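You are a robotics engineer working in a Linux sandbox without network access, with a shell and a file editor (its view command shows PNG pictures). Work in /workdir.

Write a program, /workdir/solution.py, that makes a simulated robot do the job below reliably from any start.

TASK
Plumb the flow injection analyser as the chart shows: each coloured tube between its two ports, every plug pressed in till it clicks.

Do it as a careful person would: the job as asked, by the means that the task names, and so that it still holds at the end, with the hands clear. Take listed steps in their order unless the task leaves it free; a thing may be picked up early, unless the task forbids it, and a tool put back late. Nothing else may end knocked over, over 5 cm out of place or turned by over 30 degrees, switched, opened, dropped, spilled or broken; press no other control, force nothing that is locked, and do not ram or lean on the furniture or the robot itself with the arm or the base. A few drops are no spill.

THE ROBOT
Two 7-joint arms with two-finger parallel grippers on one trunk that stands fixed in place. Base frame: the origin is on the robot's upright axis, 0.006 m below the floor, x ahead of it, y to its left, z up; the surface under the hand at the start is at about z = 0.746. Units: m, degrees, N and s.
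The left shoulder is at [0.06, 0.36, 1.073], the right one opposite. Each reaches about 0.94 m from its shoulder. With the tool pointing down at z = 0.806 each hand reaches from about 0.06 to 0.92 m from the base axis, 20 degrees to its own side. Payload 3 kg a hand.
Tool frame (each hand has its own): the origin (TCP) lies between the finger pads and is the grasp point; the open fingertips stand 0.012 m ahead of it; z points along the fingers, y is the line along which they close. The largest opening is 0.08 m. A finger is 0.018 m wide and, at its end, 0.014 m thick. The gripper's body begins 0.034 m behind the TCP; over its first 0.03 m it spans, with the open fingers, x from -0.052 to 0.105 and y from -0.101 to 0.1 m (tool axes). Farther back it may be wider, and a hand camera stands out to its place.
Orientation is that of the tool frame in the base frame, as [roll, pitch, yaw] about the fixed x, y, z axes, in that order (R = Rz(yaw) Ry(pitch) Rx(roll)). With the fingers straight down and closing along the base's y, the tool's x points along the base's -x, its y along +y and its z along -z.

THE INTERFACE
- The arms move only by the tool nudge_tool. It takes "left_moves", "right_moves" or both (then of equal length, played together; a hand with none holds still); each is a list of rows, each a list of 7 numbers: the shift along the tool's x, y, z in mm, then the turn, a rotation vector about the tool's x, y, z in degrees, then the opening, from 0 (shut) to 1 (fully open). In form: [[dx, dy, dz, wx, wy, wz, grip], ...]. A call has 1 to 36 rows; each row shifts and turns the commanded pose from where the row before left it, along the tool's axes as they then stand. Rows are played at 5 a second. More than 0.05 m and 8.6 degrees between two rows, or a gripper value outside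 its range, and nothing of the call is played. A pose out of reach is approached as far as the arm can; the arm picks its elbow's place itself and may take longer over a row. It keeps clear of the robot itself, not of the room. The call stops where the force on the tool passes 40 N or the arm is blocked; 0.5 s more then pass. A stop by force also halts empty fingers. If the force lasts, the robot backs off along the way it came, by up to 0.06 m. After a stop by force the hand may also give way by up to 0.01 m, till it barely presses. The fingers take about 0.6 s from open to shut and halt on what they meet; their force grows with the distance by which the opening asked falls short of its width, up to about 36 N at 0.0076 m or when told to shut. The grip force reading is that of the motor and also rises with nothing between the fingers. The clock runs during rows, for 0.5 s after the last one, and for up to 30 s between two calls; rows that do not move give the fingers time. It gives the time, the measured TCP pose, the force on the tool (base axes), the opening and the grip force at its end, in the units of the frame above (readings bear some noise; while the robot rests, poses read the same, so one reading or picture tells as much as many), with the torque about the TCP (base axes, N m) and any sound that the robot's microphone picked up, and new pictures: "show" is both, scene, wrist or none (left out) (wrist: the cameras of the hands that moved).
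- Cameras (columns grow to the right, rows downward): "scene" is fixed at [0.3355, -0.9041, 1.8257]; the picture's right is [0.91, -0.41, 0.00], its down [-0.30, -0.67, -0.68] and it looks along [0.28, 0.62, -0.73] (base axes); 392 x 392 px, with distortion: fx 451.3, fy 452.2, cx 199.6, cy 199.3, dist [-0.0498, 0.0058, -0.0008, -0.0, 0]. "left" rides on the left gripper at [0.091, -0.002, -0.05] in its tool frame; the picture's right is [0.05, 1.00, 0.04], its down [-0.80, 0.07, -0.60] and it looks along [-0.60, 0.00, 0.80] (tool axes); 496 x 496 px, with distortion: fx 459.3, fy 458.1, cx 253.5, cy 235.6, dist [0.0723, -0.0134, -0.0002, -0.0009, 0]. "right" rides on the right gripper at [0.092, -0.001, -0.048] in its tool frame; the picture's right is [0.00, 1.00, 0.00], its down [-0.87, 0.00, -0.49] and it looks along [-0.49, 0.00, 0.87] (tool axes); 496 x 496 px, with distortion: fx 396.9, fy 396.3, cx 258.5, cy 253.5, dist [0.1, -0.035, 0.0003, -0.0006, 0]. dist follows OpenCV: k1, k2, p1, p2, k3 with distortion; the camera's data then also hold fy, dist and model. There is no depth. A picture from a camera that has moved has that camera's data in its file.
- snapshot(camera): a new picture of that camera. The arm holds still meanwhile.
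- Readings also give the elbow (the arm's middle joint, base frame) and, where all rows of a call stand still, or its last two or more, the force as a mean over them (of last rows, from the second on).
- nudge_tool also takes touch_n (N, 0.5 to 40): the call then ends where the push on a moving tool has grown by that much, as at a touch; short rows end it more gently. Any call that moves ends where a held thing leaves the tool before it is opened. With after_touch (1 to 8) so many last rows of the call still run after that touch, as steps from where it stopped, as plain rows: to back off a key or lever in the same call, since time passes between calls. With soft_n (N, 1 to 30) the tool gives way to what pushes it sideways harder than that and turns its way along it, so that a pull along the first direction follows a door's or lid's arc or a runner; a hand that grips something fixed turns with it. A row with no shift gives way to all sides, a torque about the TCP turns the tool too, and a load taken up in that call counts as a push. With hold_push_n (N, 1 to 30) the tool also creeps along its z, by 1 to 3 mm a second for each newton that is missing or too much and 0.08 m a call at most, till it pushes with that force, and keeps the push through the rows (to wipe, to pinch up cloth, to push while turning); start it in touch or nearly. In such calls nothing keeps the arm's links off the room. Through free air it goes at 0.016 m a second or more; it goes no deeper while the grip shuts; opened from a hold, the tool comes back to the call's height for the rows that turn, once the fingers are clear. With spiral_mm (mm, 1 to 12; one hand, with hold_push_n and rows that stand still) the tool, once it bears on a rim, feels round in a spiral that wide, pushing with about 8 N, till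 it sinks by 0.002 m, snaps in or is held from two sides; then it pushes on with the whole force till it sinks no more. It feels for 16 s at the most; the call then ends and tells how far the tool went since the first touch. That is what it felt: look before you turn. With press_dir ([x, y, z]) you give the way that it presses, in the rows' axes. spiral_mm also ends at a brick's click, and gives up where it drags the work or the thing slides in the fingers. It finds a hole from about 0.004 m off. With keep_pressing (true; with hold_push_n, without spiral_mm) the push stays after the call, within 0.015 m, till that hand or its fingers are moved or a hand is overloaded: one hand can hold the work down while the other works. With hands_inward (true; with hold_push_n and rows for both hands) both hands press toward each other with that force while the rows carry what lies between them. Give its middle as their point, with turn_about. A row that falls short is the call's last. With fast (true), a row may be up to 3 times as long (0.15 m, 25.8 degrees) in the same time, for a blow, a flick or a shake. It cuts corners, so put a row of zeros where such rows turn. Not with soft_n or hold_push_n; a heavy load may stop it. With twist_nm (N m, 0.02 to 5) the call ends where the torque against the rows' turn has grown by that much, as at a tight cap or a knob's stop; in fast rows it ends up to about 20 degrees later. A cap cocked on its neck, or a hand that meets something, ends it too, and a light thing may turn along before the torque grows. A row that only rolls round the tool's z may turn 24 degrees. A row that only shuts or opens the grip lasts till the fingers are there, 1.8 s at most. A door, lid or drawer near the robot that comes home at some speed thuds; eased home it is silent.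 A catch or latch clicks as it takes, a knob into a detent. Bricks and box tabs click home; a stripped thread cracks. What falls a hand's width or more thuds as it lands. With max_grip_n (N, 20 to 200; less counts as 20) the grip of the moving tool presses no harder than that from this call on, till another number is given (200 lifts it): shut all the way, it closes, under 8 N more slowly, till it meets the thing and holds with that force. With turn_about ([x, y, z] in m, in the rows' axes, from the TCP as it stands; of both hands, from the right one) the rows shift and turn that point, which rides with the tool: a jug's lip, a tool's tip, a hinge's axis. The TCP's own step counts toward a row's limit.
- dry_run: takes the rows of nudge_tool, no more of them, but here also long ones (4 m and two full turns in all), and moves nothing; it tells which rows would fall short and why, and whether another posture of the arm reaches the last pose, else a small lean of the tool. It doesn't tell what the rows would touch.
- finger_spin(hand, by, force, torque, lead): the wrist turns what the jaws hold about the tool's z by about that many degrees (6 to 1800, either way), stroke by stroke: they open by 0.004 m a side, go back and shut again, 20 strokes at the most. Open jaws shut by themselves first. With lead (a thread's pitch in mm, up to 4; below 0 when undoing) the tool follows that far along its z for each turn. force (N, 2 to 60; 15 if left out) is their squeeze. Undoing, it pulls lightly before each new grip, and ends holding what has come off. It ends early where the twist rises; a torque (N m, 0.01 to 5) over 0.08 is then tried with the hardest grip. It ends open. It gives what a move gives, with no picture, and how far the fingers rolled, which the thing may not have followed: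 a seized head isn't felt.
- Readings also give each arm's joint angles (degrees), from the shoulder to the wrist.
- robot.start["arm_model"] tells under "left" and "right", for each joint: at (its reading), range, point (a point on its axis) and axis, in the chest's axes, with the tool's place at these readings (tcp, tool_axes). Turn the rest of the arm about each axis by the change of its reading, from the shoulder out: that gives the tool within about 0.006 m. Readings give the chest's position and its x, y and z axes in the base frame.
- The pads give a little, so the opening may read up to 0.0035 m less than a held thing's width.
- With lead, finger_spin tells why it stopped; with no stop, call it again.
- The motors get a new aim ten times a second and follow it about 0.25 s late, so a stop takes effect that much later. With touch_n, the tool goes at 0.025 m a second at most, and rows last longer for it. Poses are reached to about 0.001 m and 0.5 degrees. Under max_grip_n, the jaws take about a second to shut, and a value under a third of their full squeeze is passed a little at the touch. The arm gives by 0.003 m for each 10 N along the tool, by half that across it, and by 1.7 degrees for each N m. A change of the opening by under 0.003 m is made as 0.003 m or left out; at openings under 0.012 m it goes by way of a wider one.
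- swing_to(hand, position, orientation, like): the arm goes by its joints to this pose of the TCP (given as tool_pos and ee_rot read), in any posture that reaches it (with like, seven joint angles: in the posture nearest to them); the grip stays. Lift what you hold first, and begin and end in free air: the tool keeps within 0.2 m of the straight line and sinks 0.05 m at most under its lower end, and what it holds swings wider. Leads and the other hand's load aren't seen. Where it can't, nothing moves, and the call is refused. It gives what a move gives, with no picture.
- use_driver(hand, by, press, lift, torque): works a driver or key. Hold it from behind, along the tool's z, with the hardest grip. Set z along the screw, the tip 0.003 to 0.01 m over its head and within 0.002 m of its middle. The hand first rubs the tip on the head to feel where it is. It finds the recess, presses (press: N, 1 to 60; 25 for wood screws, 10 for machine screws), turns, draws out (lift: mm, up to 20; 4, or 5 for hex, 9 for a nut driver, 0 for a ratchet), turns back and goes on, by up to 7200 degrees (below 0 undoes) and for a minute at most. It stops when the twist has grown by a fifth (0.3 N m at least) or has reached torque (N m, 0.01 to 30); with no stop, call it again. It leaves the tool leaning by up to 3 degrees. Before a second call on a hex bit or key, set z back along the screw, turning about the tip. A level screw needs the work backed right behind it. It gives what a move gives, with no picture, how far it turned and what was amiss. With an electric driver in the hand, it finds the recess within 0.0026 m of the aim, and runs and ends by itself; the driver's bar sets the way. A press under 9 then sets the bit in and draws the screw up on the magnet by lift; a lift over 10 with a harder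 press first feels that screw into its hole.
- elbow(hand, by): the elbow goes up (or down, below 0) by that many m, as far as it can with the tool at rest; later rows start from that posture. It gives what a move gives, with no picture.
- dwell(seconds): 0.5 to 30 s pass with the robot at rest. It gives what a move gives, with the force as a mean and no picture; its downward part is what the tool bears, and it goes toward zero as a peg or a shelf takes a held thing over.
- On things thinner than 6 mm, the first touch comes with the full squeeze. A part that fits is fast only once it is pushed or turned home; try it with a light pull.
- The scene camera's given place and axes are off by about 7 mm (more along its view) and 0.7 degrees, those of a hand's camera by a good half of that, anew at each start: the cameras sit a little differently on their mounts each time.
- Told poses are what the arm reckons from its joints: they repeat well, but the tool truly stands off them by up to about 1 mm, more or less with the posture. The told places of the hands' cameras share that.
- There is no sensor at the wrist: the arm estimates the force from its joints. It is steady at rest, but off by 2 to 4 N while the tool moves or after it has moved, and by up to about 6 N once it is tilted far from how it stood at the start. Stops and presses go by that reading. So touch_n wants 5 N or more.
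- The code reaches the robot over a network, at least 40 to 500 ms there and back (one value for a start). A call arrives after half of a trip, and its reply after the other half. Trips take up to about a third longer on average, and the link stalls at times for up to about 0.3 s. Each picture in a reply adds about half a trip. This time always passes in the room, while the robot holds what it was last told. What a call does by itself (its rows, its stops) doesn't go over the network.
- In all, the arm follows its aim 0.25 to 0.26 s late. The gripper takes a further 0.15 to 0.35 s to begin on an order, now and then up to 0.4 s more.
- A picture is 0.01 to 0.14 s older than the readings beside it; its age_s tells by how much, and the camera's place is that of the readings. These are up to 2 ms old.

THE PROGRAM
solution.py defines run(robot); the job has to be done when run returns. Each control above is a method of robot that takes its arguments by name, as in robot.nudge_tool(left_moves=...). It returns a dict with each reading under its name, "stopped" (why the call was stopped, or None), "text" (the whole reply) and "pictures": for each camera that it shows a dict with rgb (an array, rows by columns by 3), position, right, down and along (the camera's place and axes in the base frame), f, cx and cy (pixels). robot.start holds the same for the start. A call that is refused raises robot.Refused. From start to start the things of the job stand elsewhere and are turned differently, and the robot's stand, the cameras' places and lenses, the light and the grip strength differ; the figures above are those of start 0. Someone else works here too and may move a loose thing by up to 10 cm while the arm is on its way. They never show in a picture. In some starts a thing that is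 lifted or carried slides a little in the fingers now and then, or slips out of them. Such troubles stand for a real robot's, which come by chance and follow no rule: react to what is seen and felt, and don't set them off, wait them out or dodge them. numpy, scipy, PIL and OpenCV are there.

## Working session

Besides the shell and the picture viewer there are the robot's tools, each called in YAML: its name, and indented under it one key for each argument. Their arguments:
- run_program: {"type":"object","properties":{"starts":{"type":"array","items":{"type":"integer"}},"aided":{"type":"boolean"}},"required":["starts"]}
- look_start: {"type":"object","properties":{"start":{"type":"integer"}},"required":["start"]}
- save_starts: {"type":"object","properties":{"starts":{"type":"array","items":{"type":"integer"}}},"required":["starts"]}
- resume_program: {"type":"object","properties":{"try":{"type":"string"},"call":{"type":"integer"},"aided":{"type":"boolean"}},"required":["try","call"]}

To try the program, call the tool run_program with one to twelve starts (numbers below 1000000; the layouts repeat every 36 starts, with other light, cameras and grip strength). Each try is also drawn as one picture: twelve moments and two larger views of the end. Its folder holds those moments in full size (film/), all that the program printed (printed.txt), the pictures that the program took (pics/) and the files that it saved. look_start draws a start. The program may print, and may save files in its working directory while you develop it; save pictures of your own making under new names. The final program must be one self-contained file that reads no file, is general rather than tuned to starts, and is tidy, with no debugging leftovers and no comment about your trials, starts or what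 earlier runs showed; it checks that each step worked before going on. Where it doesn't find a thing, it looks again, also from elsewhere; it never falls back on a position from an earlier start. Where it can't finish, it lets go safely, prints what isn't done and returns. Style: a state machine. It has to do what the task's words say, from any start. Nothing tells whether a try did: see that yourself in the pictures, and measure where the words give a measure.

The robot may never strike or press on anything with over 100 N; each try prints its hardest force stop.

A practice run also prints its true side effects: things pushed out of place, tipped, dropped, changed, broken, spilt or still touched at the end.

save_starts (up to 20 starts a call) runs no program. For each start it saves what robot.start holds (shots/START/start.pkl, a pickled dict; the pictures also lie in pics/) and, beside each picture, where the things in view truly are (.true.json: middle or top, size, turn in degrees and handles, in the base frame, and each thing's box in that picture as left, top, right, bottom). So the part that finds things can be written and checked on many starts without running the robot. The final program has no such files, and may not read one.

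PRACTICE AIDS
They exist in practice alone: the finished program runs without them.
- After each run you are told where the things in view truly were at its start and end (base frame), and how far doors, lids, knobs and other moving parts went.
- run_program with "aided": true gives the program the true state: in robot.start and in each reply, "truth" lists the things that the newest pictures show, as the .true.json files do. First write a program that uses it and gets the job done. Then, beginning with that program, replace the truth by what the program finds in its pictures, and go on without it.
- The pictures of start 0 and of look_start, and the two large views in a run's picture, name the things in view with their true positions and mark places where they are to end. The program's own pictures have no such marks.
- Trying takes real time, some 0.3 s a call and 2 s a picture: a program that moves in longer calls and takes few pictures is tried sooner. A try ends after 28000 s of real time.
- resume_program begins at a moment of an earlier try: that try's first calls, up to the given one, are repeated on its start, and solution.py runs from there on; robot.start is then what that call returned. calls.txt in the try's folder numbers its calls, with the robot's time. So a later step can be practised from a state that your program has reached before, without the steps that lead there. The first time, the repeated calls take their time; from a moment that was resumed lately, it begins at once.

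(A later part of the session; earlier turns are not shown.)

run_program:
  starts: [4,5,6,7,8,9,10,11,12,13,14,16]
  aided: true

```text
start 4: the program ran to its end; ended at 1178 s after 829 calls; force stops 0; side effects: none; picture: runs/015_start4/film.png
truly, at the start (base frame, m): blue tube middle [0.731, -0.354, 0.734]; blue luer plug middle [0.802, -0.339, 0.738], turned -97.0 degrees; blue luer plug middle [0.795, -0.387, 0.738], turned -97.0 degrees; yellow tube middle [0.523, -0.269, 0.734]; yellow luer plug middle [0.584, -0.231, 0.738], turned -78.0 degrees; yellow luer plug middle [0.594, -0.278, 0.738], turned -78.0 degrees; red tube middle [0.66, 0.154, 0.734]; red luer plug middle [0.724, 0.185, 0.738], turned -84.0 degrees; red luer plug middle [0.729, 0.137, 0.738], turned -84.0 degrees; green tube middle [0.549, 0.215, 0.734]; green luer plug middle [0.618, 0.198, 0.738], turned -123.0 degrees; green luer plug middle [0.592, 0.158, 0.738], turned -124.0 degrees; orange tube middle [0.687, -0.498, 0.734]; orange luer plug middle [0.73, -0.441, 0.738], turned -57.0 degrees; orange luer plug middle [0.756, -0.481, 0.738], turned -57.0 degrees; purple tube middle [0.68, 0.293, 0.735]
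truly, at the end (base frame, m): blue tube middle [0.784, 0.008, 0.826]; blue luer plug middle [0.764, 0.024, 0.783], turned 91.0 degrees; blue luer plug middle [0.769, -0.04, 0.783], turned 99.0 degrees; yellow tube middle [0.755, -0.012, 0.82]; yellow luer plug middle [0.722, -0.044, 0.783], turned 165.0 degrees; yellow luer plug middle [0.718, 0.021, 0.783], turned 35.0 degrees; red tube middle [0.725, -0.036, 0.816]; red luer plug middle [0.727, -0.108, 0.783], turned 148.0 degrees; red luer plug middle [0.672, 0.018, 0.783], turned 22.0 degrees; green tube middle [0.745, -0.052, 0.819]; green luer plug middle [0.773, -0.105, 0.783], turned 134.0 degrees; green luer plug middle [0.676, -0.047, 0.783], turned 65.0 degrees; orange tube middle [0.745, -0.12, 0.828]; orange luer plug middle [0.681, -0.112, 0.784], turned -39.0 degrees; orange luer plug middle [0.778, -0.17, 0.783], turned -89.0 degrees; purple tube middle [0.748, -0.224, 0.806]
all tubes are plumbed (0 setbacks)

start 5: the program ran to its end; ended at 1369 s after 842 calls; force stops 0; side effects: none; picture: runs/015_start5/film.png
truly, at the start (base frame, m): blue tube middle [0.739, -0.31, 0.74]; blue luer plug middle [0.807, -0.286, 0.744], turned -91.0 degrees; blue luer plug middle [0.806, -0.335, 0.744], turned -91.0 degrees; yellow tube middle [0.617, -0.392, 0.74]; yellow luer plug middle [0.657, -0.333, 0.744], turned -54.0 degrees; yellow luer plug middle [0.686, -0.372, 0.744], turned -54.0 degrees; red tube middle [0.709, 0.177, 0.74]; red luer plug middle [0.749, 0.22, 0.744], turned -83.0 degrees; red luer plug middle [0.754, 0.172, 0.744], turned -83.0 degrees; green tube middle [0.62, 0.178, 0.74]; green luer plug middle [0.682, 0.214, 0.744], turned -80.0 degrees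; green luer plug middle [0.69, 0.166, 0.744], turned -80.0 degrees; orange tube middle [0.647, -0.499, 0.74]; orange luer plug middle [0.703, -0.455, 0.744], turned -72.0 degrees; orange luer plug middle [0.718, -0.501, 0.744], turned -72.0 degrees; purple tube middle [0.709, 0.307, 0.74]
truly, at the end (base frame, m): blue tube middle [0.789, -0.015, 0.826]; blue luer plug middle [0.74, -0.037, 0.789], turned 139.0 degrees; blue luer plug middle [0.767, 0.022, 0.789], turned 65.0 degrees; yellow tube middle [0.72, 0.036, 0.829]; yellow luer plug middle [0.725, 0.041, 0.789], turned 135.0 degrees; yellow luer plug middle [0.698, -0.017, 0.789], turned 58.0 degrees; red tube middle [0.694, -0.004, 0.825]; red luer plug middle [0.67, -0.075, 0.79], turned 135.0 degrees; red luer plug middle [0.683, 0.061, 0.789], turned 128.0 degrees; green tube middle [0.713, -0.035, 0.825]; green luer plug middle [0.712, -0.096, 0.789], turned 132.0 degrees; green luer plug middle [0.656, 0.003, 0.789], turned 19.0 degrees; orange tube middle [0.682, -0.1, 0.826]; orange luer plug middle [0.684, -0.155, 0.789], turned 96.0 degrees; orange luer plug middle [0.628, -0.057, 0.789], turned -44.0 degrees; purple tube middle [0.68, -0.167, 0.832]
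all tubes are plumbed (0 setbacks)

start 6: the program ran to its end; ended at 1460 s after 975 calls; force stops 0; side effects: none; picture: runs/015_start6/film.png
truly, at the start (base frame, m): blue tube middle [0.804, -0.195, 0.735]; blue luer plug middle [0.876, -0.193, 0.739], turned -108.0 degrees; blue luer plug middle [0.862, -0.239, 0.739], turned -108.0 degrees; yellow tube middle [0.553, -0.236, 0.735]; yellow luer plug middle [0.622, -0.218, 0.739], turned -95.0 degrees; yellow luer plug middle [0.618, -0.266, 0.739], turned -95.0 degrees; red tube middle [0.681, 0.261, 0.735]; red luer plug middle [0.743, 0.299, 0.739], turned -78.0 degrees; red luer plug middle [0.752, 0.252, 0.739], turned -78.0 degrees; green tube middle [0.464, 0.268, 0.735]; green luer plug middle [0.532, 0.293, 0.739], turned -90.0 degrees; green luer plug middle [0.533, 0.245, 0.739], turned -90.0 degrees; orange tube middle [0.555, -0.35, 0.735]; orange luer plug middle [0.621, -0.321, 0.739], turned -86.0 degrees; orange luer plug middle [0.624, -0.369, 0.739], turned -86.0 degrees; purple tube middle [0.666, 0.342, 0.735]
truly, at the end (base frame, m): blue tube middle [0.694, 0.07, 0.814]; blue luer plug middle [0.65, 0.052, 0.787], turned -96.0 degrees; blue luer plug middle [0.685, 0.111, 0.786], turned 41.0 degrees; yellow tube middle [0.633, 0.094, 0.802]; yellow luer plug middle [0.609, 0.077, 0.786], turned -121.0 degrees; yellow luer plug middle [0.643, 0.135, 0.787], turned 43.0 degrees; red tube middle [0.61, 0.087, 0.811]; red luer plug middle [0.575, 0.019, 0.787], turned -113.0 degrees; red luer plug middle [0.602, 0.16, 0.786], turned 36.0 degrees; green tube middle [0.622, 0.058, 0.82]; green luer plug middle [0.616, -0.005, 0.786], turned 130.0 degrees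; green luer plug middle [0.567, 0.102, 0.786], turned 24.0 degrees; orange tube middle [0.534, -0.029, 0.828]; orange luer plug middle [0.533, 0.043, 0.786], turned 40.0 degrees; orange luer plug middle [0.581, -0.064, 0.787], turned 29.0 degrees; purple tube middle [0.575, -0.071, 0.829]
all tubes are plumbed (0 setbacks)

start 7: the program ran to its end; ended at 1295 s after 815 calls; force stops 0; side effects: none; picture: runs/015_start7/film.png
truly, at the start (base frame, m): blue tube middle [0.685, -0.273, 0.746]; blue luer plug middle [0.741, -0.289, 0.75], turned -105.0 degrees; blue luer plug middle [0.729, -0.335, 0.75], turned -105.0 degrees; yellow tube middle [0.586, -0.238, 0.746]; yellow luer plug middle [0.656, -0.221, 0.75], turned -96.0 degrees; yellow luer plug middle [0.651, -0.269, 0.75], turned -96.0 degrees; red tube middle [0.74, 0.288, 0.746]; red luer plug middle [0.807, 0.315, 0.75], turned -88.0 degrees; red luer plug middle [0.809, 0.267, 0.75], turned -88.0 degrees; green tube middle [0.592, 0.281, 0.752]; green luer plug middle [0.661, 0.299, 0.75], turned -96.0 degrees; green luer plug middle [0.656, 0.252, 0.75], turned -96.0 degrees; orange tube middle [0.575, -0.322, 0.746]; orange luer plug middle [0.647, -0.322, 0.75], turned -110.0 degrees; orange luer plug middle [0.63, -0.367, 0.75], turned -110.0 degrees; purple tube middle [0.743, 0.363, 0.746]
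truly, at the end (base frame, m): blue tube middle [0.705, 0.087, 0.847]; blue luer plug middle [0.685, 0.065, 0.797], turned 100.0 degrees; blue luer plug middle [0.665, 0.13, 0.798], turned 38.0 degrees; yellow tube middle [0.62, 0.054, 0.82]; yellow luer plug middle [0.619, 0.115, 0.796], turned 35.0 degrees; yellow luer plug middle [0.64, 0.051, 0.796], turned 33.0 degrees; red tube middle [0.633, 0.061, 0.832]; red luer plug middle [0.574, 0.1, 0.796], turned -98.0 degrees; red luer plug middle [0.66, -0.013, 0.797], turned 148.0 degrees; green tube middle [0.664, 0.043, 0.839]; green luer plug middle [0.705, 0.001, 0.797], turned 143.0 degrees; green luer plug middle [0.594, 0.036, 0.797], turned 86.0 degrees; orange tube middle [0.666, -0.074, 0.842]; orange luer plug middle [0.614, -0.028, 0.797], turned 88.0 degrees; orange luer plug middle [0.726, -0.063, 0.797], turned 30.0 degrees; purple tube middle [0.724, -0.075, 0.845]
all tubes are plumbed (0 setbacks)

start 8: the program ran to its end; ended at 1317 s after 825 calls; force stops 0; side effects: none; picture: runs/015_start8/film.png
truly, at the start (base frame, m): blue tube middle [0.76, -0.332, 0.75]; blue luer plug middle [0.8, -0.272, 0.753], turned -53.0 degrees; blue luer plug middle [0.829, -0.31, 0.753], turned -53.0 degrees; yellow tube middle [0.608, -0.252, 0.75]; yellow luer plug middle [0.678, -0.239, 0.753], turned -100.0 degrees; yellow luer plug middle [0.67, -0.287, 0.753], turned -100.0 degrees; red tube middle [0.744, 0.261, 0.75]; red luer plug middle [0.789, 0.317, 0.753], turned -59.0 degrees; red luer plug middle [0.814, 0.275, 0.753], turned -59.0 degrees; green tube middle [0.467, 0.181, 0.75]; green luer plug middle [0.531, 0.214, 0.753], turned -83.0 degrees; green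 luer plug middle [0.537, 0.166, 0.753], turned -83.0 degrees; orange tube middle [0.544, -0.344, 0.75]; orange luer plug middle [0.597, -0.297, 0.753], turned -69.0 degrees; orange luer plug middle [0.615, -0.342, 0.753], turned -69.0 degrees; purple tube middle [0.609, 0.447, 0.75]
truly, at the end (base frame, m): blue tube middle [0.732, 0.111, 0.827]; blue luer plug middle [0.76, 0.138, 0.798], turned 31.0 degrees; blue luer plug middle [0.759, 0.073, 0.799], turned 173.0 degrees; yellow tube middle [0.749, 0.102, 0.833]; yellow luer plug middle [0.713, 0.074, 0.798], turned 157.0 degrees; yellow luer plug middle [0.714, 0.139, 0.798], turned 39.0 degrees; red tube middle [0.716, 0.081, 0.836]; red luer plug middle [0.712, 0.009, 0.799], turned 148.0 degrees; red luer plug middle [0.667, 0.139, 0.799], turned 23.0 degrees; green tube middle [0.717, 0.051, 0.839]; green luer plug middle [0.667, 0.074, 0.798], turned 144.0 degrees; green luer plug middle [0.758, 0.008, 0.799], turned -142.0 degrees; orange tube middle [0.716, -0.026, 0.849]; orange luer plug middle [0.757, -0.057, 0.8], turned 79.0 degrees; orange luer plug middle [0.665, 0.01, 0.799], turned -163.0 degrees; purple tube middle [0.748, -0.066, 0.846]
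all tubes are plumbed (1 setbacks)

start 9: the program ran to its end; ended at 1578 s after 907 calls; force stops 0; side effects: none; picture: runs/015_start9/film.png
truly, at the start (base frame, m): blue tube middle [0.767, -0.235, 0.747]; blue luer plug middle [0.839, -0.231, 0.751], turned -106.0 degrees; blue luer plug middle [0.826, -0.277, 0.751], turned -106.0 degrees; yellow tube middle [0.522, -0.213, 0.747]; yellow luer plug middle [0.588, -0.239, 0.751], turned -131.0 degrees; yellow luer plug middle [0.556, -0.275, 0.751], turned -131.0 degrees; red tube middle [0.715, 0.225, 0.747]; red luer plug middle [0.784, 0.246, 0.751], turned -92.0 degrees; red luer plug middle [0.782, 0.199, 0.751], turned -92.0 degrees; green tube middle [0.637, 0.282, 0.747]; green luer plug middle [0.705, 0.303, 0.751], turned -91.0 degrees; green luer plug middle [0.703, 0.271, 0.751], turned -77.0 degrees; orange tube middle [0.509, -0.376, 0.747]; orange luer plug middle [0.556, -0.323, 0.751], turned -61.0 degrees; orange luer plug middle [0.579, -0.365, 0.751], turned -61.0 degrees; purple tube middle [0.74, 0.369, 0.747]
truly, at the end (base frame, m): blue tube middle [0.782, 0.083, 0.825]; blue luer plug middle [0.747, 0.055, 0.797], turned -116.0 degrees; blue luer plug middle [0.757, 0.12, 0.797], turned 46.0 degrees; yellow tube middle [0.741, 0.091, 0.825]; yellow luer plug middle [0.701, 0.062, 0.797], turned 166.0 degrees; yellow luer plug middle [0.711, 0.127, 0.797], turned 40.0 degrees; red tube middle [0.666, 0.063, 0.813]; red luer plug middle [0.664, 0.134, 0.797], turned 81.0 degrees; red luer plug middle [0.69, -0.003, 0.797], turned 73.0 degrees; green tube middle [0.718, 0.049, 0.831]; green luer plug middle [0.737, -0.01, 0.797], turned 149.0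 degrees; green luer plug middle [0.653, 0.07, 0.799], turned 34.0 degrees; orange tube middle [0.685, -0.039, 0.841]; orange luer plug middle [0.727, -0.076, 0.797], turned 50.0 degrees; orange luer plug middle [0.644, 0.005, 0.798], turned -165.0 degrees; purple tube middle [0.723, -0.085, 0.843]
all tubes are plumbed (3 setbacks)

start 10: the program ran to its end; ended at 1227 s after 838 calls; force stops 0; side effects: none; picture: runs/015_start10/film.png
truly, at the start (base frame, m): blue tube middle [0.753, -0.252, 0.749]; blue luer plug middle [0.825, -0.255, 0.753], turned -112.0 degrees; blue luer plug middle [0.808, -0.299, 0.753], turned -112.0 degrees; yellow tube middle [0.526, -0.174, 0.749]; yellow luer plug middle [0.582, -0.128, 0.753], turned -70.0 degrees; yellow luer plug middle [0.599, -0.173, 0.753], turned -70.0 degrees; red tube middle [0.653, 0.242, 0.749]; red luer plug middle [0.722, 0.265, 0.753], turned -91.0 degrees; red luer plug middle [0.721, 0.217, 0.753], turned -91.0 degrees; green tube middle [0.497, 0.168, 0.749]; green luer plug middle [0.568, 0.155, 0.753], turned -120.0 degrees; green luer plug middle [0.545, 0.114, 0.753], turned -120.0 degrees; orange tube middle [0.635, -0.294, 0.749]; orange luer plug middle [0.694, -0.253, 0.753], turned -74.0 degrees; orange luer plug middle [0.707, -0.299, 0.753], turned -74.0 degrees; purple tube middle [0.731, 0.339, 0.749]
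truly, at the end (base frame, m): blue tube middle [0.802, 0.091, 0.829]; blue luer plug middle [0.772, 0.056, 0.801], turned 143.0 degrees; blue luer plug middle [0.759, 0.124, 0.801], turned 40.0 degrees; yellow tube middle [0.751, 0.083, 0.824]; yellow luer plug middle [0.724, 0.046, 0.801], turned 177.0 degrees; yellow luer plug middle [0.71, 0.114, 0.802], turned 40.0 degrees; red tube middle [0.723, 0.052, 0.83]; red luer plug middle [0.738, -0.022, 0.801], turned 148.0 degrees; red luer plug middle [0.662, 0.104, 0.801], turned 7.0 degrees; green tube middle [0.733, 0.021, 0.82]; green luer plug middle [0.675, 0.036, 0.801], turned 172.0 degrees; green luer plug middle [0.786, -0.013, 0.801], turned 138.0 degrees; orange tube middle [0.749, -0.046, 0.84]; orange luer plug middle [0.689, -0.032, 0.801], turned 109.0 degrees; orange luer plug middle [0.8, -0.08, 0.801], turned -174.0 degrees; purple tube middle [0.783, -0.104, 0.85]
all tubes are plumbed (1 setbacks)

start 11: the program ran to its end; ended at 1442 s after 1021 calls; force stops 0; side effects: none; picture: runs/015_start11/film.png
truly, at the start (base frame, m): blue tube middle [0.683, -0.412, 0.752]; blue luer plug middle [0.747, -0.381, 0.756], turned -84.0 degrees; blue luer plug middle [0.752, -0.429, 0.756], turned -84.0 degrees; yellow tube middle [0.503, -0.307, 0.752]; yellow luer plug middle [0.572, -0.288, 0.756], turned -94.0 degrees; yellow luer plug middle [0.568, -0.336, 0.756], turned -94.0 degrees; red tube middle [0.743, 0.096, 0.752]; red luer plug middle [0.803, 0.134, 0.756], turned -77.0 degrees; red luer plug middle [0.814, 0.088, 0.756], turned -77.0 degrees; green tube middle [0.546, 0.173, 0.752]; green luer plug middle [0.615, 0.191, 0.756], turned -95.0 degrees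; green luer plug middle [0.611, 0.143, 0.756], turned -95.0 degrees; orange tube middle [0.66, -0.494, 0.752]; orange luer plug middle [0.727, -0.469, 0.756], turned -89.0 degrees; orange luer plug middle [0.728, -0.517, 0.756], turned -89.0 degrees; purple tube middle [0.815, 0.141, 0.752]
truly, at the end (base frame, m): blue tube middle [0.619, -0.032, 0.82]; blue luer plug middle [0.634, -0.051, 0.801], turned 48.0 degrees; blue luer plug middle [0.593, 0.0, 0.801], turned 38.0 degrees; yellow tube middle [0.571, -0.086, 0.823]; yellow luer plug middle [0.558, -0.029, 0.801], turned 46.0 degrees; yellow luer plug middle [0.598, -0.08, 0.802], turned 40.0 degrees; red tube middle [0.567, -0.114, 0.842]; red luer plug middle [0.639, -0.13, 0.802], turned 5.0 degrees; red luer plug middle [0.522, -0.058, 0.802], turned 151.0 degrees; green tube middle [0.623, -0.074, 0.835]; green luer plug middle [0.675, -0.101, 0.801], turned 159.0 degrees; green luer plug middle [0.562, -0.109, 0.801], turned 83.0 degrees; orange tube middle [0.655, -0.129, 0.844]; orange luer plug middle [0.603, -0.159, 0.801], turned -4.0 degrees; orange luer plug middle [0.715, -0.151, 0.802], turned 180.0 degrees; purple tube middle [0.737, -0.169, 0.83]
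all tubes are plumbed (1 setbacks)

start 12: the program ran to its end; ended at 1331 s after 906 calls; force stops 0; side effects: none; picture: runs/015_start12/film.png
truly, at the start (base frame, m): blue tube middle [0.823, -0.266, 0.748]; blue luer plug middle [0.872, -0.213, 0.751], turned -62.0 degrees; blue luer plug middle [0.894, -0.255, 0.751], turned -62.0 degrees; yellow tube middle [0.493, -0.157, 0.748]; yellow luer plug middle [0.549, -0.112, 0.751], turned -71.0 degrees; yellow luer plug middle [0.565, -0.157, 0.751], turned -71.0 degrees; red tube middle [0.628, 0.29, 0.748]; red luer plug middle [0.699, 0.302, 0.751], turned -100.0 degrees; red luer plug middle [0.691, 0.254, 0.751], turned -100.0 degrees; green tube middle [0.439, 0.235, 0.748]; green luer plug middle [0.508, 0.254, 0.751], turned -94.0 degrees; green luer plug middle [0.504, 0.207, 0.751], turned -94.0 degrees; orange tube middle [0.524, -0.364, 0.748]; orange luer plug middle [0.586, -0.329, 0.751], turned -80.0 degrees; orange luer plug middle [0.594, -0.376, 0.751], turned -80.0 degrees; purple tube middle [0.769, 0.273, 0.748]
truly, at the end (base frame, m): blue tube middle [0.793, 0.116, 0.821]; blue luer plug middle [0.763, 0.085, 0.798], turned -128.0 degrees; blue luer plug middle [0.761, 0.15, 0.797], turned -12.0 degrees; yellow tube middle [0.75, 0.113, 0.827]; yellow luer plug middle [0.717, 0.083, 0.797], turned 168.0 degrees; yellow luer plug middle [0.714, 0.149, 0.798], turned 39.0 degrees; red tube middle [0.719, 0.091, 0.827]; red luer plug middle [0.719, 0.017, 0.797], turned 149.0 degrees; red luer plug middle [0.668, 0.147, 0.798], turned 18.0 degrees; green tube middle [0.713, 0.041, 0.829]; green luer plug middle [0.766, 0.019, 0.798], turned -48.0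 degrees; green luer plug middle [0.67, 0.081, 0.797], turned 68.0 degrees; orange tube middle [0.725, -0.005, 0.838]; orange luer plug middle [0.672, 0.015, 0.797], turned 109.0 degrees; orange luer plug middle [0.768, -0.047, 0.797], turned 167.0 degrees; purple tube middle [0.772, -0.071, 0.833]
all tubes are plumbed (1 setbacks)

start 13: the program ran to its end; ended at 1563 s after 979 calls; force stops 0; side effects: none; picture: runs/015_start13/film.png
truly, at the start (base frame, m): blue tube middle [0.741, -0.323, 0.749]; blue luer plug middle [0.807, -0.291, 0.753], turned -84.0 degrees; blue luer plug middle [0.812, -0.339, 0.753], turned -84.0 degrees; yellow tube middle [0.528, -0.282, 0.749]; yellow luer plug middle [0.6, -0.285, 0.753], turned -112.0 degrees; yellow luer plug middle [0.582, -0.329, 0.753], turned -112.0 degrees; red tube middle [0.675, 0.249, 0.749]; red luer plug middle [0.748, 0.249, 0.753], turned -109.0 degrees; red luer plug middle [0.732, 0.204, 0.753], turned -110.0 degrees; green tube middle [0.589, 0.182, 0.749]; green luer plug middle [0.65, 0.22, 0.753], turned -77.0 degrees; green luer plug middle [0.662, 0.176, 0.753], turned -76.0 degrees; orange tube middle [0.656, -0.339, 0.749]; orange luer plug middle [0.726, -0.32, 0.753], turned -94.0 degrees; orange luer plug middle [0.722, -0.368, 0.753], turned -94.0 degrees; purple tube middle [0.77, 0.327, 0.749]
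truly, at the end (base frame, m): blue tube middle [0.817, 0.064, 0.829]; blue luer plug middle [0.783, 0.028, 0.801], turned -143.0 degrees; blue luer plug middle [0.784, 0.097, 0.801], turned 37.0 degrees; yellow tube middle [0.754, 0.038, 0.828]; yellow luer plug middle [0.733, 0.029, 0.802], turned 167.0 degrees; yellow luer plug middle [0.735, 0.098, 0.802], turned 39.0 degrees; red tube middle [0.733, 0.036, 0.827]; red luer plug middle [0.732, -0.04, 0.801], turned 150.0 degrees; red luer plug middle [0.686, 0.099, 0.801], turned 2.0 degrees; green tube middle [0.718, -0.003, 0.838]; green luer plug middle [0.684, 0.03, 0.801], turned 149.0 degrees; green luer plug middle [0.781, -0.041, 0.802], turned -153.0 degrees; orange tube middle [0.749, -0.055, 0.841]; orange luer plug middle [0.779, -0.11, 0.801], turned 159.0 degrees; orange luer plug middle [0.682, -0.039, 0.801], turned 20.0 degrees; purple tube middle [0.738, -0.15, 0.813]
all tubes are plumbed (3 setbacks)

start 14: the program ran to its end; ended at 1288 s after 883 calls; force stops 0; side effects: none; picture: runs/015_start14/film.png
truly, at the start (base frame, m): blue tube middle [0.705, -0.342, 0.739]; blue luer plug middle [0.778, -0.341, 0.743], turned -109.0 degrees; blue luer plug middle [0.762, -0.386, 0.743], turned -109.0 degrees; yellow tube middle [0.559, -0.312, 0.739]; yellow luer plug middle [0.626, -0.286, 0.743], turned -88.0 degrees; yellow luer plug middle [0.628, -0.334, 0.743], turned -88.0 degrees; red tube middle [0.75, 0.178, 0.739]; red luer plug middle [0.822, 0.178, 0.743], turned -109.0 degrees; red luer plug middle [0.806, 0.133, 0.743], turned -109.0 degrees; green tube middle [0.481, 0.154, 0.739]; green luer plug middle [0.548, 0.181, 0.743], turned -87.0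 degrees; green luer plug middle [0.55, 0.133, 0.743], turned -87.0 degrees; orange tube middle [0.711, -0.485, 0.739]; orange luer plug middle [0.775, -0.453, 0.743], turned -84.0 degrees; orange luer plug middle [0.781, -0.501, 0.743], turned -84.0 degrees; purple tube middle [0.63, 0.353, 0.739]
truly, at the end (base frame, m): blue tube middle [0.632, 0.01, 0.815]; blue luer plug middle [0.636, 0.071, 0.791], turned 29.0 degrees; blue luer plug middle [0.65, 0.004, 0.791], turned 34.0 degrees; yellow tube middle [0.581, 0.001, 0.819]; yellow luer plug middle [0.588, 0.061, 0.791], turned 27.0 degrees; yellow luer plug middle [0.602, -0.006, 0.791], turned 34.0 degrees; red tube middle [0.563, -0.02, 0.82]; red luer plug middle [0.616, -0.073, 0.791], turned 6.0 degrees; red luer plug middle [0.541, 0.051, 0.791], turned 96.0 degrees; green tube middle [0.627, -0.015, 0.823]; green luer plug middle [0.664, -0.063, 0.79], turned 132.0 degrees; green luer plug middle [0.555, -0.016, 0.791], turned 44.0 degrees; orange tube middle [0.626, -0.087, 0.842]; orange luer plug middle [0.568, -0.083, 0.79], turned 8.0 degrees; orange luer plug middle [0.678, -0.13, 0.791], turned 158.0 degrees; purple tube middle [0.681, -0.144, 0.836]
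all tubes are plumbed (1 setbacks)

start 16: the program ran to its end; ended at 2227 s after 1496 calls; force stops 1, the hardest at 41 N; side effects: none; picture: runs/015_start16/film.png
truly, at the start (base frame, m): blue tube middle [0.784, -0.143, 0.733]; blue luer plug middle [0.836, -0.094, 0.737], turned -66.0 degrees; blue luer plug middle [0.856, -0.137, 0.737], turned -66.0 degrees; yellow tube middle [0.646, -0.234, 0.733]; yellow luer plug middle [0.69, -0.178, 0.737], turned -58.0 degrees; yellow luer plug middle [0.716, -0.218, 0.737], turned -58.0 degrees; red tube middle [0.838, 0.255, 0.733]; red luer plug middle [0.907, 0.234, 0.737], turned -126.0 degrees; red luer plug middle [0.878, 0.195, 0.737], turned -126.0 degrees; green tube middle [0.603, 0.358, 0.735]; green luer plug middle [0.674, 0.347, 0.737], turned -118.0 degrees; green luer plug middle [0.652, 0.307, 0.737], turned -118.0 degrees; orange tube middle [0.65, -0.31, 0.733]; orange luer plug middle [0.722, -0.305, 0.737], turned -105.0 degrees; orange luer plug middle [0.709, -0.351, 0.737], turned -105.0 degrees; purple tube middle [0.777, 0.514, 0.733]
truly, at the end (base frame, m): blue tube middle [0.736, 0.124, 0.796]; blue luer plug middle [0.742, 0.172, 0.783], turned 55.0 degrees; blue luer plug middle [0.722, 0.11, 0.784], turned 63.0 degrees; yellow tube middle [0.703, 0.145, 0.796]; yellow luer plug middle [0.677, 0.124, 0.784], turned -32.0 degrees; yellow luer plug middle [0.697, 0.187, 0.784], turned -11.0 degrees; red tube middle [0.668, 0.133, 0.822]; red luer plug middle [0.656, 0.062, 0.783], turned 101.0 degrees; red luer plug middle [0.653, 0.201, 0.783], turned 132.0 degrees; green tube middle [0.693, 0.11, 0.816]; green luer plug middle [0.701, 0.047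, 0.783], turned 146.0 degrees; green luer plug middle [0.632, 0.139, 0.783], turned 41.0 degrees; orange tube middle [0.628, 0.009, 0.803]; orange luer plug middle [0.612, 0.076, 0.783], turned 45.0 degrees; orange luer plug middle [0.681, -0.016, 0.783], turned 36.0 degrees; purple tube middle [0.637, -0.058, 0.791]
all tubes are plumbed (16 setbacks)
```

```bash
cd /workdir && python tl.py '015*' 260 9 2>&1 | head -200
```

```text
runs/015_start4 END 2107
   blu: se24 PK27 CA38 CH51 HO57 CA66 {6.1,r,0,0,60,8,1,0,94,0}B179 l85 OK HO109 B2118 l125 OK
   yel: PK149 HO162 CA173 {1.6,l,0,1,-75,0,1,1,64,0}B1186 l192 OK HO215 B2224 l231 OK
   red: PK253 HO270 CA280 {1.5,r,2,1,75,0,0,2,-66,0}B1293 l305 OK HO328 B2337 l343 OK
   gre: PK367 HO382 CA392 {1.7,r,2,0,60,0,1,2,-31,0}B1404 l412 OK HO435 B2444 l450 OK
   ora: PK473 CA484 CH498 HO504 CA514 {3.3,r,3,0,60,0,2,2,-31,0}B1527 l533 OK HO557 B2567 l573 OK
   pur: PK595 HO611 CA622 {2.0,r,4,0,60,0,3,1,-51,0}B1635 l641 OK HO665 B2675 l681 OK
   bla: PK703 HO718 CA729 {1.7,r,4,1,75,0,4,2,4,0}B1741 l750 OK HO774 B2784 l792 OK
   bla: INS814
runs/015_start5 END 2374
   blu: se25 PK29 HO41 CA53 {3.1,l,0,0,-60,0,1,0,65,0}B167 l74 OK HO98 B2107 l114 OK
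   yel: PK138 CA151 CH164 HO168 CA177 {3.8,r,0,1,75,0,1,1,65,0}B1189 l197 OK HO219 B2228 l234 OK
   red: PK256 HO272 CA285 {2.4,r,2,1,75,0,0,2,-66,0}B1302 l310 OK HO331 B2340 l346 OK
   gre: PK369 HO384 CA394 {2.1,r,2,0,75,0,1,2,-60,0}B1407 l415 OK HO438 B2447 l453 OK
   ora: PK476 CA489 CH505 HO511 CA520 {3.8,r,3,0,75,0,2,2,-60,0}B1532 l540 OK HO563 B2572 l578 OK
   pur: PK600 HO616 CA629 {2.2,r,4,0,75,0,3,1,-65,0}B1645 l651 OK HO673 B2682 l688 x l704 OK
   bla: PK725 HO738 CA748 {1.7,r,4,1,75,0,4,2,-25,0}B1761 l769 OK HO790 B2799 l804 OK
   bla: INS827
runs/015_start6 END 2546
   blu: se26 PK30 CA40 CH62 CA70 CH95 HO101 CA110 {4.5,l,0,0,-75,0,1,0,62,0}B1122 l129 OK HO151 B2160 l167 OK
   yel: PK188 CA201 CH231 CA238 CH271 HO278 CA287 {4.2,l,0,1,-75,0,1,1,62,0}B1299 l306 OK HO328 B2337 l343 OK
   red: PK366 CA380 CH393 HO398 CA407 {3.1,l,0,2,-75,0,2,1,67,0}B1420 l427 OK HO450 B2459 l466 OK
   gre: PK487 HO499 CA509 {1.5,r,2,0,60,0,1,2,-48,0}B1522 l530 OK HO553 B2562 l570 OK
   ora: PK593 HO604 CA616 {2.1,l,3,0,-75,0,2,2,-63,0}B1638 l646 OK HO670 B2681 l687 OK
   pur: PK710 HO726 CA738 {1.8,r,4,0,60,0,3,1,-52,0}B1758 l766 OK HO788 B2797 l802 OK
   bla: PK825 HO844 CA856 {1.5,r,4,1,75,0,4,2,-28,0}B1869 B1873 l880 OK HO902 B2912 l919 x l935 OK
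   bla: INS956
runs/015_start7 END 2415
   blu: se24 PK28 HO39 CA51 {2.9,l,0,0,-75,0,1,0,64,0}B166 l73 OK HO95 B2104 l111 OK
   yel: PK132 HO146 CA157 {2.1,l,1,1,-75,0,0,1,-71,0}B1171 l178 OK HO201 B2210 l217 x l233 OK
   red: PK255 HO267 CA278 {1.4,r,2,1,75,0,0,2,-51,0}B1291 l299 OK HO321 B2330 l336 OK
   gre: PK358 HO371 CA384 {1.8,r,2,0,75,0,1,2,-16,0}B1397 l405 OK HO428 B2437 l442 OK
   ora: PK465 HO477 CA488 {2.8,l,3,0,-75,0,2,2,-16,0}B1501 l508 OK HO532 B2541 l548 OK
   pur: PK571 HO585 CA598 {1.7,r,4,0,75,0,3,1,-36,0}B1614 l622 OK HO644 B2654 l660 OK
   bla: PK683 HO701 CA715 {1.8,r,4,1,75,0,4,2,19,0}B1728 B1734 l739 OK HO762 B2771 l777 OK
   bla: INS799
runs/015_start8 END 2419
   blu: se27 PK32 CA43 CH56 CA60 CH74 HO78 CA87 {5.3,l,0,0,-45,0,1,0,74,0}B199 l106 OK HO128 B2137 l143 OK
   yel: PK165 HO179 CA189 {1.7,l,0,1,-75,0,1,1,74,0}B1202 l210 OK HO233 B2242 l249 OK
   red: PK272 HO286 CA298 {1.9,r,2,1,75,0,0,2,-56,0}B1311 l317 OK HO340 B2349 l355 OK
   gre: PK377 HO390 CA400 {3.5,r,1,2,75,0,2,0,144,0}B1413 l423 OK HO446 B2455 l462 OK
   ora: PK486 HO500 CA511 {3.9,l,3,0,-45,8,2,2,-36,0}B1523 l530 OK HO552 B2563 l571 OK
   pur: PK594 HO608 CA620 {2.6,r,4,0,90,0,3,1,-55,0}B1633 l639 OK HO662 B2671 l677 OK
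   bla: PK702 HO714 CA724 {1.8,r,4,1,75,0,4,2,-1,0}B1739 l745 OK HO767 !plug has turne! HO772 B2783 l788 OK
   bla: INS810
runs/015_start9 END 2787
   blu: se28 PK31 CA43 CH56 CA61 CH75 HO80 CA89 {5.0,l,0,0,-60,0,1,0,66,0}B1101 l107 OK HO130 B2139 l145 OK
   yel: PK168 HO181 CA191 {1.4,l,0,1,-75,0,1,1,66,0}B1204 l212 OK HO235 B2244 l251 OK
   red: PK273 CA289 CH302 HO307 CA316 {3.8,l,2,1,-75,0,0,2,-79,0}B1329 l335 OK HO358 B2367 l374 OK
   gre: PK397 !jaws closed to! PK411 HO423 CA435 {2.0,r,2,0,75,0,1,2,-44,0}B1448 l454 OK HO476 B2485 l491 OK
   ora: PK515 HO527 CA537 {3.4,l,3,0,-60,8,2,2,-44,0}B1552 l558 OK HO580 B2589 l595 OK
   pur: PK616 HO629 CA639 {1.9,r,4,0,75,0,3,1,-63,0}B1654 l660 OK HO683 B2692 l698 OK
   bla: PK722 HO737 CA749 {1.9,r,4,1,75,0,4,2,-9,0}B1762 l770 OK !stopped in row! UN797 CA806 B1819 l827 OK HO848 !plug has turne! HO854 B2864 l870 OK
   bla: INS892
runs/015_start10 END 2145
   blu: se24 PK27 HO39 CA50 {2.1,l,0,0,-75,0,1,0,71,0}B162 l68 OK HO91 B2100 l107 OK
   yel: PK131 HO143 CA153 {1.7,l,0,1,-75,0,1,1,71,0}B1167 l173 OK HO196 B2205 l211 OK
   red: PK234 HO247 CA259 {1.3,r,2,1,75,0,0,2,-59,0}B1272 l278 OK HO301 B2310 l316 OK
   gre: PK339 CA352 CH367 CA372 CH385 HO389 CA398 {6.1,r,2,0,60,8,1,2,-24,0}B1410 l416 OK HO438 B2447 l453 OK
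   ora: PK476 CA489 CH503 HO509 CA518 {5.1,r,2,2,75,0,3,0,156,0}B1530 l536 OK HO559 B2568 l576 OK
   pur: PK599 HO616 CA628 {2.6,r,3,1,75,0,4,0,137,0}B1641 l647 OK HO670 B2679 l686 OK
   bla: PK709 HO723 CA736 {1.6,r,4,1,75,0,4,2,11,0}B1749 l755 OK HO779 !plug has turne! HO784 B2795 l801 OK
   bla: INS823
runs/015_start11 END 2839
   blu: se23 PK26 HO38 CA50 {3.2,l,1,0,-60,0,0,0,-13,0}B163 !tube has slipp! HO69 CA82 B1104 l111 OK HO134 B2143 l149 OK
   yel: PK170 HO184 CA196 {2.4,l,1,1,-75,0,0,1,-58,0}B1209 l216 OK HO238 B2247 l253 OK
   red: PK276 CA288 CH301 HO306 CA315 {3.5,l,2,1,-75,0,0,2,-38,0}B1329 l335 OK HO357 B2366 l372 OK
   gre: PK395 HO407 CA418 {1.8,r,2,0,75,0,1,2,-3,0}B1438 l447 OK HO469 B2479 l485 x l509 x l526 x l548 OK
   ora: PK569 CA581 CH596 HO602 CA611 {3.3,r,3,0,75,0,2,2,-3,0}B1623 B1627 l632 OK HO654 B2663 l669 OK
   pur: PK691 CA706 CH720 CA725 CH746 HO752 CA761 {4.6,r,4,0,75,0,3,1,-16,0}B1773 l781 OK HO805 B2814 l820 OK
   bla: PK843 HO857 CA869 {2.0,r,4,1,75,0,4,2,38,0}B1889 l897 x l913 x l927 x l944 OK HO966 B2977 l983 OK
   bla: INS1005
runs/015_start12 END 2394
   blu: se26 PK30 CA42 CH55 CA59 CH73 HO77 CA86 {5.3,l,0,0,-45,0,1,0,77,0}B199 l105 OK HO127 B2136 l143 OK
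   yel: PK165 HO180 CA191 {1.7,l,0,1,-75,0,1,1,77,0}B1204 l210 OK HO232 B2241 l248 OK
   red: PK271 HO284 CA296 {2.7,r,2,1,75,0,0,2,-53,0}B1309 l315 OK HO339 B2348 l354 OK
   gre: PK376 CA389 CH402 HO407 CA416 {4.8,l,1,2,-75,0,2,0,-213,0}B1430 l436 OK HO459 B2468 l476 OK
   ora: PK498 CA514 CH529 HO535 CA544 {4.1,r,2,2,75,0,3,0,147,0}B1556 l562 OK HO584 B2593 l600 OK
   pur: PK622 CA638 CH651 CA657 CH669 HO675 CA684 {5.5,r,4,0,90,0,3,1,-52,0}B1697 l703 OK HO725 B2734 l740 OK
   bla: PK763 HO778 CA788 {1.7,r,4,1,75,0,4,2,2,0}B1802 l808 x l824 OK HO846 !plug has turne! HO851 B2863 l870 OK
   bla: INS891
runs/015_start13 END 2903
   blu: se26 PK29 CA40 CH55 CA61 CH75 HO80 CA89 {7.4,l,0,0,-60,0,1,0,44,8}B1101 l108 OK HO132 B2141 l148 OK
   yel: PK171 HO186 CA196 {1.7,l,0,1,-75,0,1,1,74,0}B1211 l217 OK HO240 B2249 l256 OK
   red: PK280 HO294 CA306 {1.6,r,2,1,75,0,0,2,-57,0}B1319 l325 OK HO348 B2357 l363 OK
   gre: PK387 HO398 CA408 {3.5,r,1,2,75,0,2,0,144,0}B1420 l427 OK HO450 B2459 l466 OK
   ora: PK488 CA500 CH514 HO518 CA527 {4.1,r,3,0,90,0,2,2,-36,0}B1539 l545 OK HO568 B2577 l583 OK
   pur: PK606 CA621 CH635 CA640 CH653 HO659 CA668 {5.5,r,4,0,90,0,3,1,-56,0}B1681 l687 OK HO711 B2720 l726 OK
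   bla: PK749 HO765 CA778 {1.8,r,4,1,75,0,4,2,-1,0}B1791 l797 x l820 x l835 x l857 x !plug doesn't g! B1881 l886 OK HO913 !plug has turne! HO918 !plug has turne! HO928 B2938 l943 OK
   bla: INS964
runs/015_start14 END 2351
   blu: se21 PK24 HO36 CA48 {2.7,l,1,0,-75,0,0,0,-78,0}B172 l81 OK HO104 B2113 l120 OK
   yel: PK143 HO157 CA167 {2.1,l,1,1,-75,0,0,1,-78,0}B1180 l187 OK HO210 B2219 l226 OK
   red: PK249 !an arm fell sh! se255 PK258 CA269 CH283 HO289 CA298 {3.5,l,2,1,-75,0,0,2,-59,0}B1322 l329 OK HO352 B2363 l369 OK
   gre: PK391 HO406 CA418 {1.3,r,2,0,60,0,1,2,-23,0}B1438 l447 OK HO471 B2480 l485 OK
   ora: PK509 CA521 CH542 HO549 CA558 {2.8,r,3,0,60,0,2,2,-23,0}B1579 l586 OK HO610 B2620 l625 OK
   pur: PK648 HO662 CA674 {1.2,r,4,0,60,0,3,1,-43,0}B1687 l694 OK HO717 B2726 l732 OK
   bla: PK755 HO768 CA780 {1.8,r,4,1,75,0,4,2,12,0}B1800 l807 OK HO830 B2840 l846 OK
   bla: INS868
runs/015_start16 END 4262
   blu: se27 PK32 CA44 CH58 CA64 CH79 HO84 CA93 {4.5,l,0,0,-60,0,1,0,66,0}B1117 l126 OK HO148 B2157 l164 OK
   yel: PK186 CA200 CH213 CA217 CH232 HO237 CA246 {4.4,l,0,1,-75,0,1,1,66,0}B1258 l264 OK HO287 B2296 l303 OK
   red: PK325 CA339 CH351 HO355 CA364 {3.3,l,0,2,-75,0,2,1,71,0}B1388 l397 OK HO420 B2429 l434 OK
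   gre: PK456 HO470 CA483 {2.2,r,2,0,75,0,1,2,-44,0}B1503 l511 OK HO533 B2543 l549 OK
   ora: PK572 HO584 CA595 {2.3,l,3,0,-75,0,2,2,-59,0}B1609 l616 OK HO639 B2648 l654 OK
   pur: PK676 CA688 CH715 HO722 CA733 {4.0,l,4,0,-75,0,3,1,-78,0}B1756 l764 OK !stopped in row! UN791 CA801 B1814 l821 OK HO845 !plug has turne! HO850 B2859 l865 OK
   bla: PK886 HO902 CA916 {1.8,r,4,1,75,0,4,2,-17,0}B1931 l939 !no straight wa! B1943 !port can't be ! B1944 !port can't be ! B1945 !port can't be ! PD946 CH946 HO949 CA958 B1970 l976 OK HO1002 CA1014 B11035 l1043 OK HO1070 CA1081 B11096 l1106 OK HO1129 !plug has
   bla: UN1268 CA1278 {1.8,l,4,1,-75,0,4,2,-17,0}B11292 l1298 OK HO1322 !plug doesn't s! HO1327 !plug has turne! PD1332 UN1335 CA1345 B11361 l1367 OK HO1390 B21399 l1407 x l1422 x l1438 x l1460 OK
```

```bash
cd /workdir && wc -l src/*.py && ls runs | tail -30 && ls runs/015* | head -40
```

```text
   168 src/a_base.py
   156 src/b_panel.py
    88 src/c_colour.py
   270 src/d_plug.py
    78 src/e_kin.py
    93 src/f_body.py
   252 src/g_rig.py
   165 src/h_plan.py
   722 src/i_job.py
   108 src/z_debug.py
  2100 total
007_start9
008_start0
009_start0
010_start15
011_start0
011_start15
011_start20
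011_start22
011_start3
011_start7
012_start22
013_start22
014_start0
014_start1
014_start16
014_start2
014_start22
014_start7
015_start10
015_start11
015_start12
015_start13
015_start14
015_start16
015_start4
015_start5
015_start6
015_start7
015_start8
015_start9
runs/015_start10:
calls.txt
film
film.png
fits.pkl
log.txt
moves.pkl
pics
printed.txt
s0000.pkl
s0018.pkl
s0024.pkl
s0027.pkl
s0039.pkl
s0050.pkl
s0062.pkl
s0068.pkl
s0076.pkl
s0087.pkl
s0091.pkl
s0100.pkl
s0107.pkl
s0115.pkl
s0127.pkl
s0131.pkl
s0143.pkl
s0153.pkl
s0167.pkl
s0173.pkl
s0181.pkl
s0192.pkl
s0196.pkl
s0205.pkl
s0211.pkl
s0219.pkl
s0230.pkl
s0234.pkl
s0247.pkl
s0259.pkl
s0272.pkl
```

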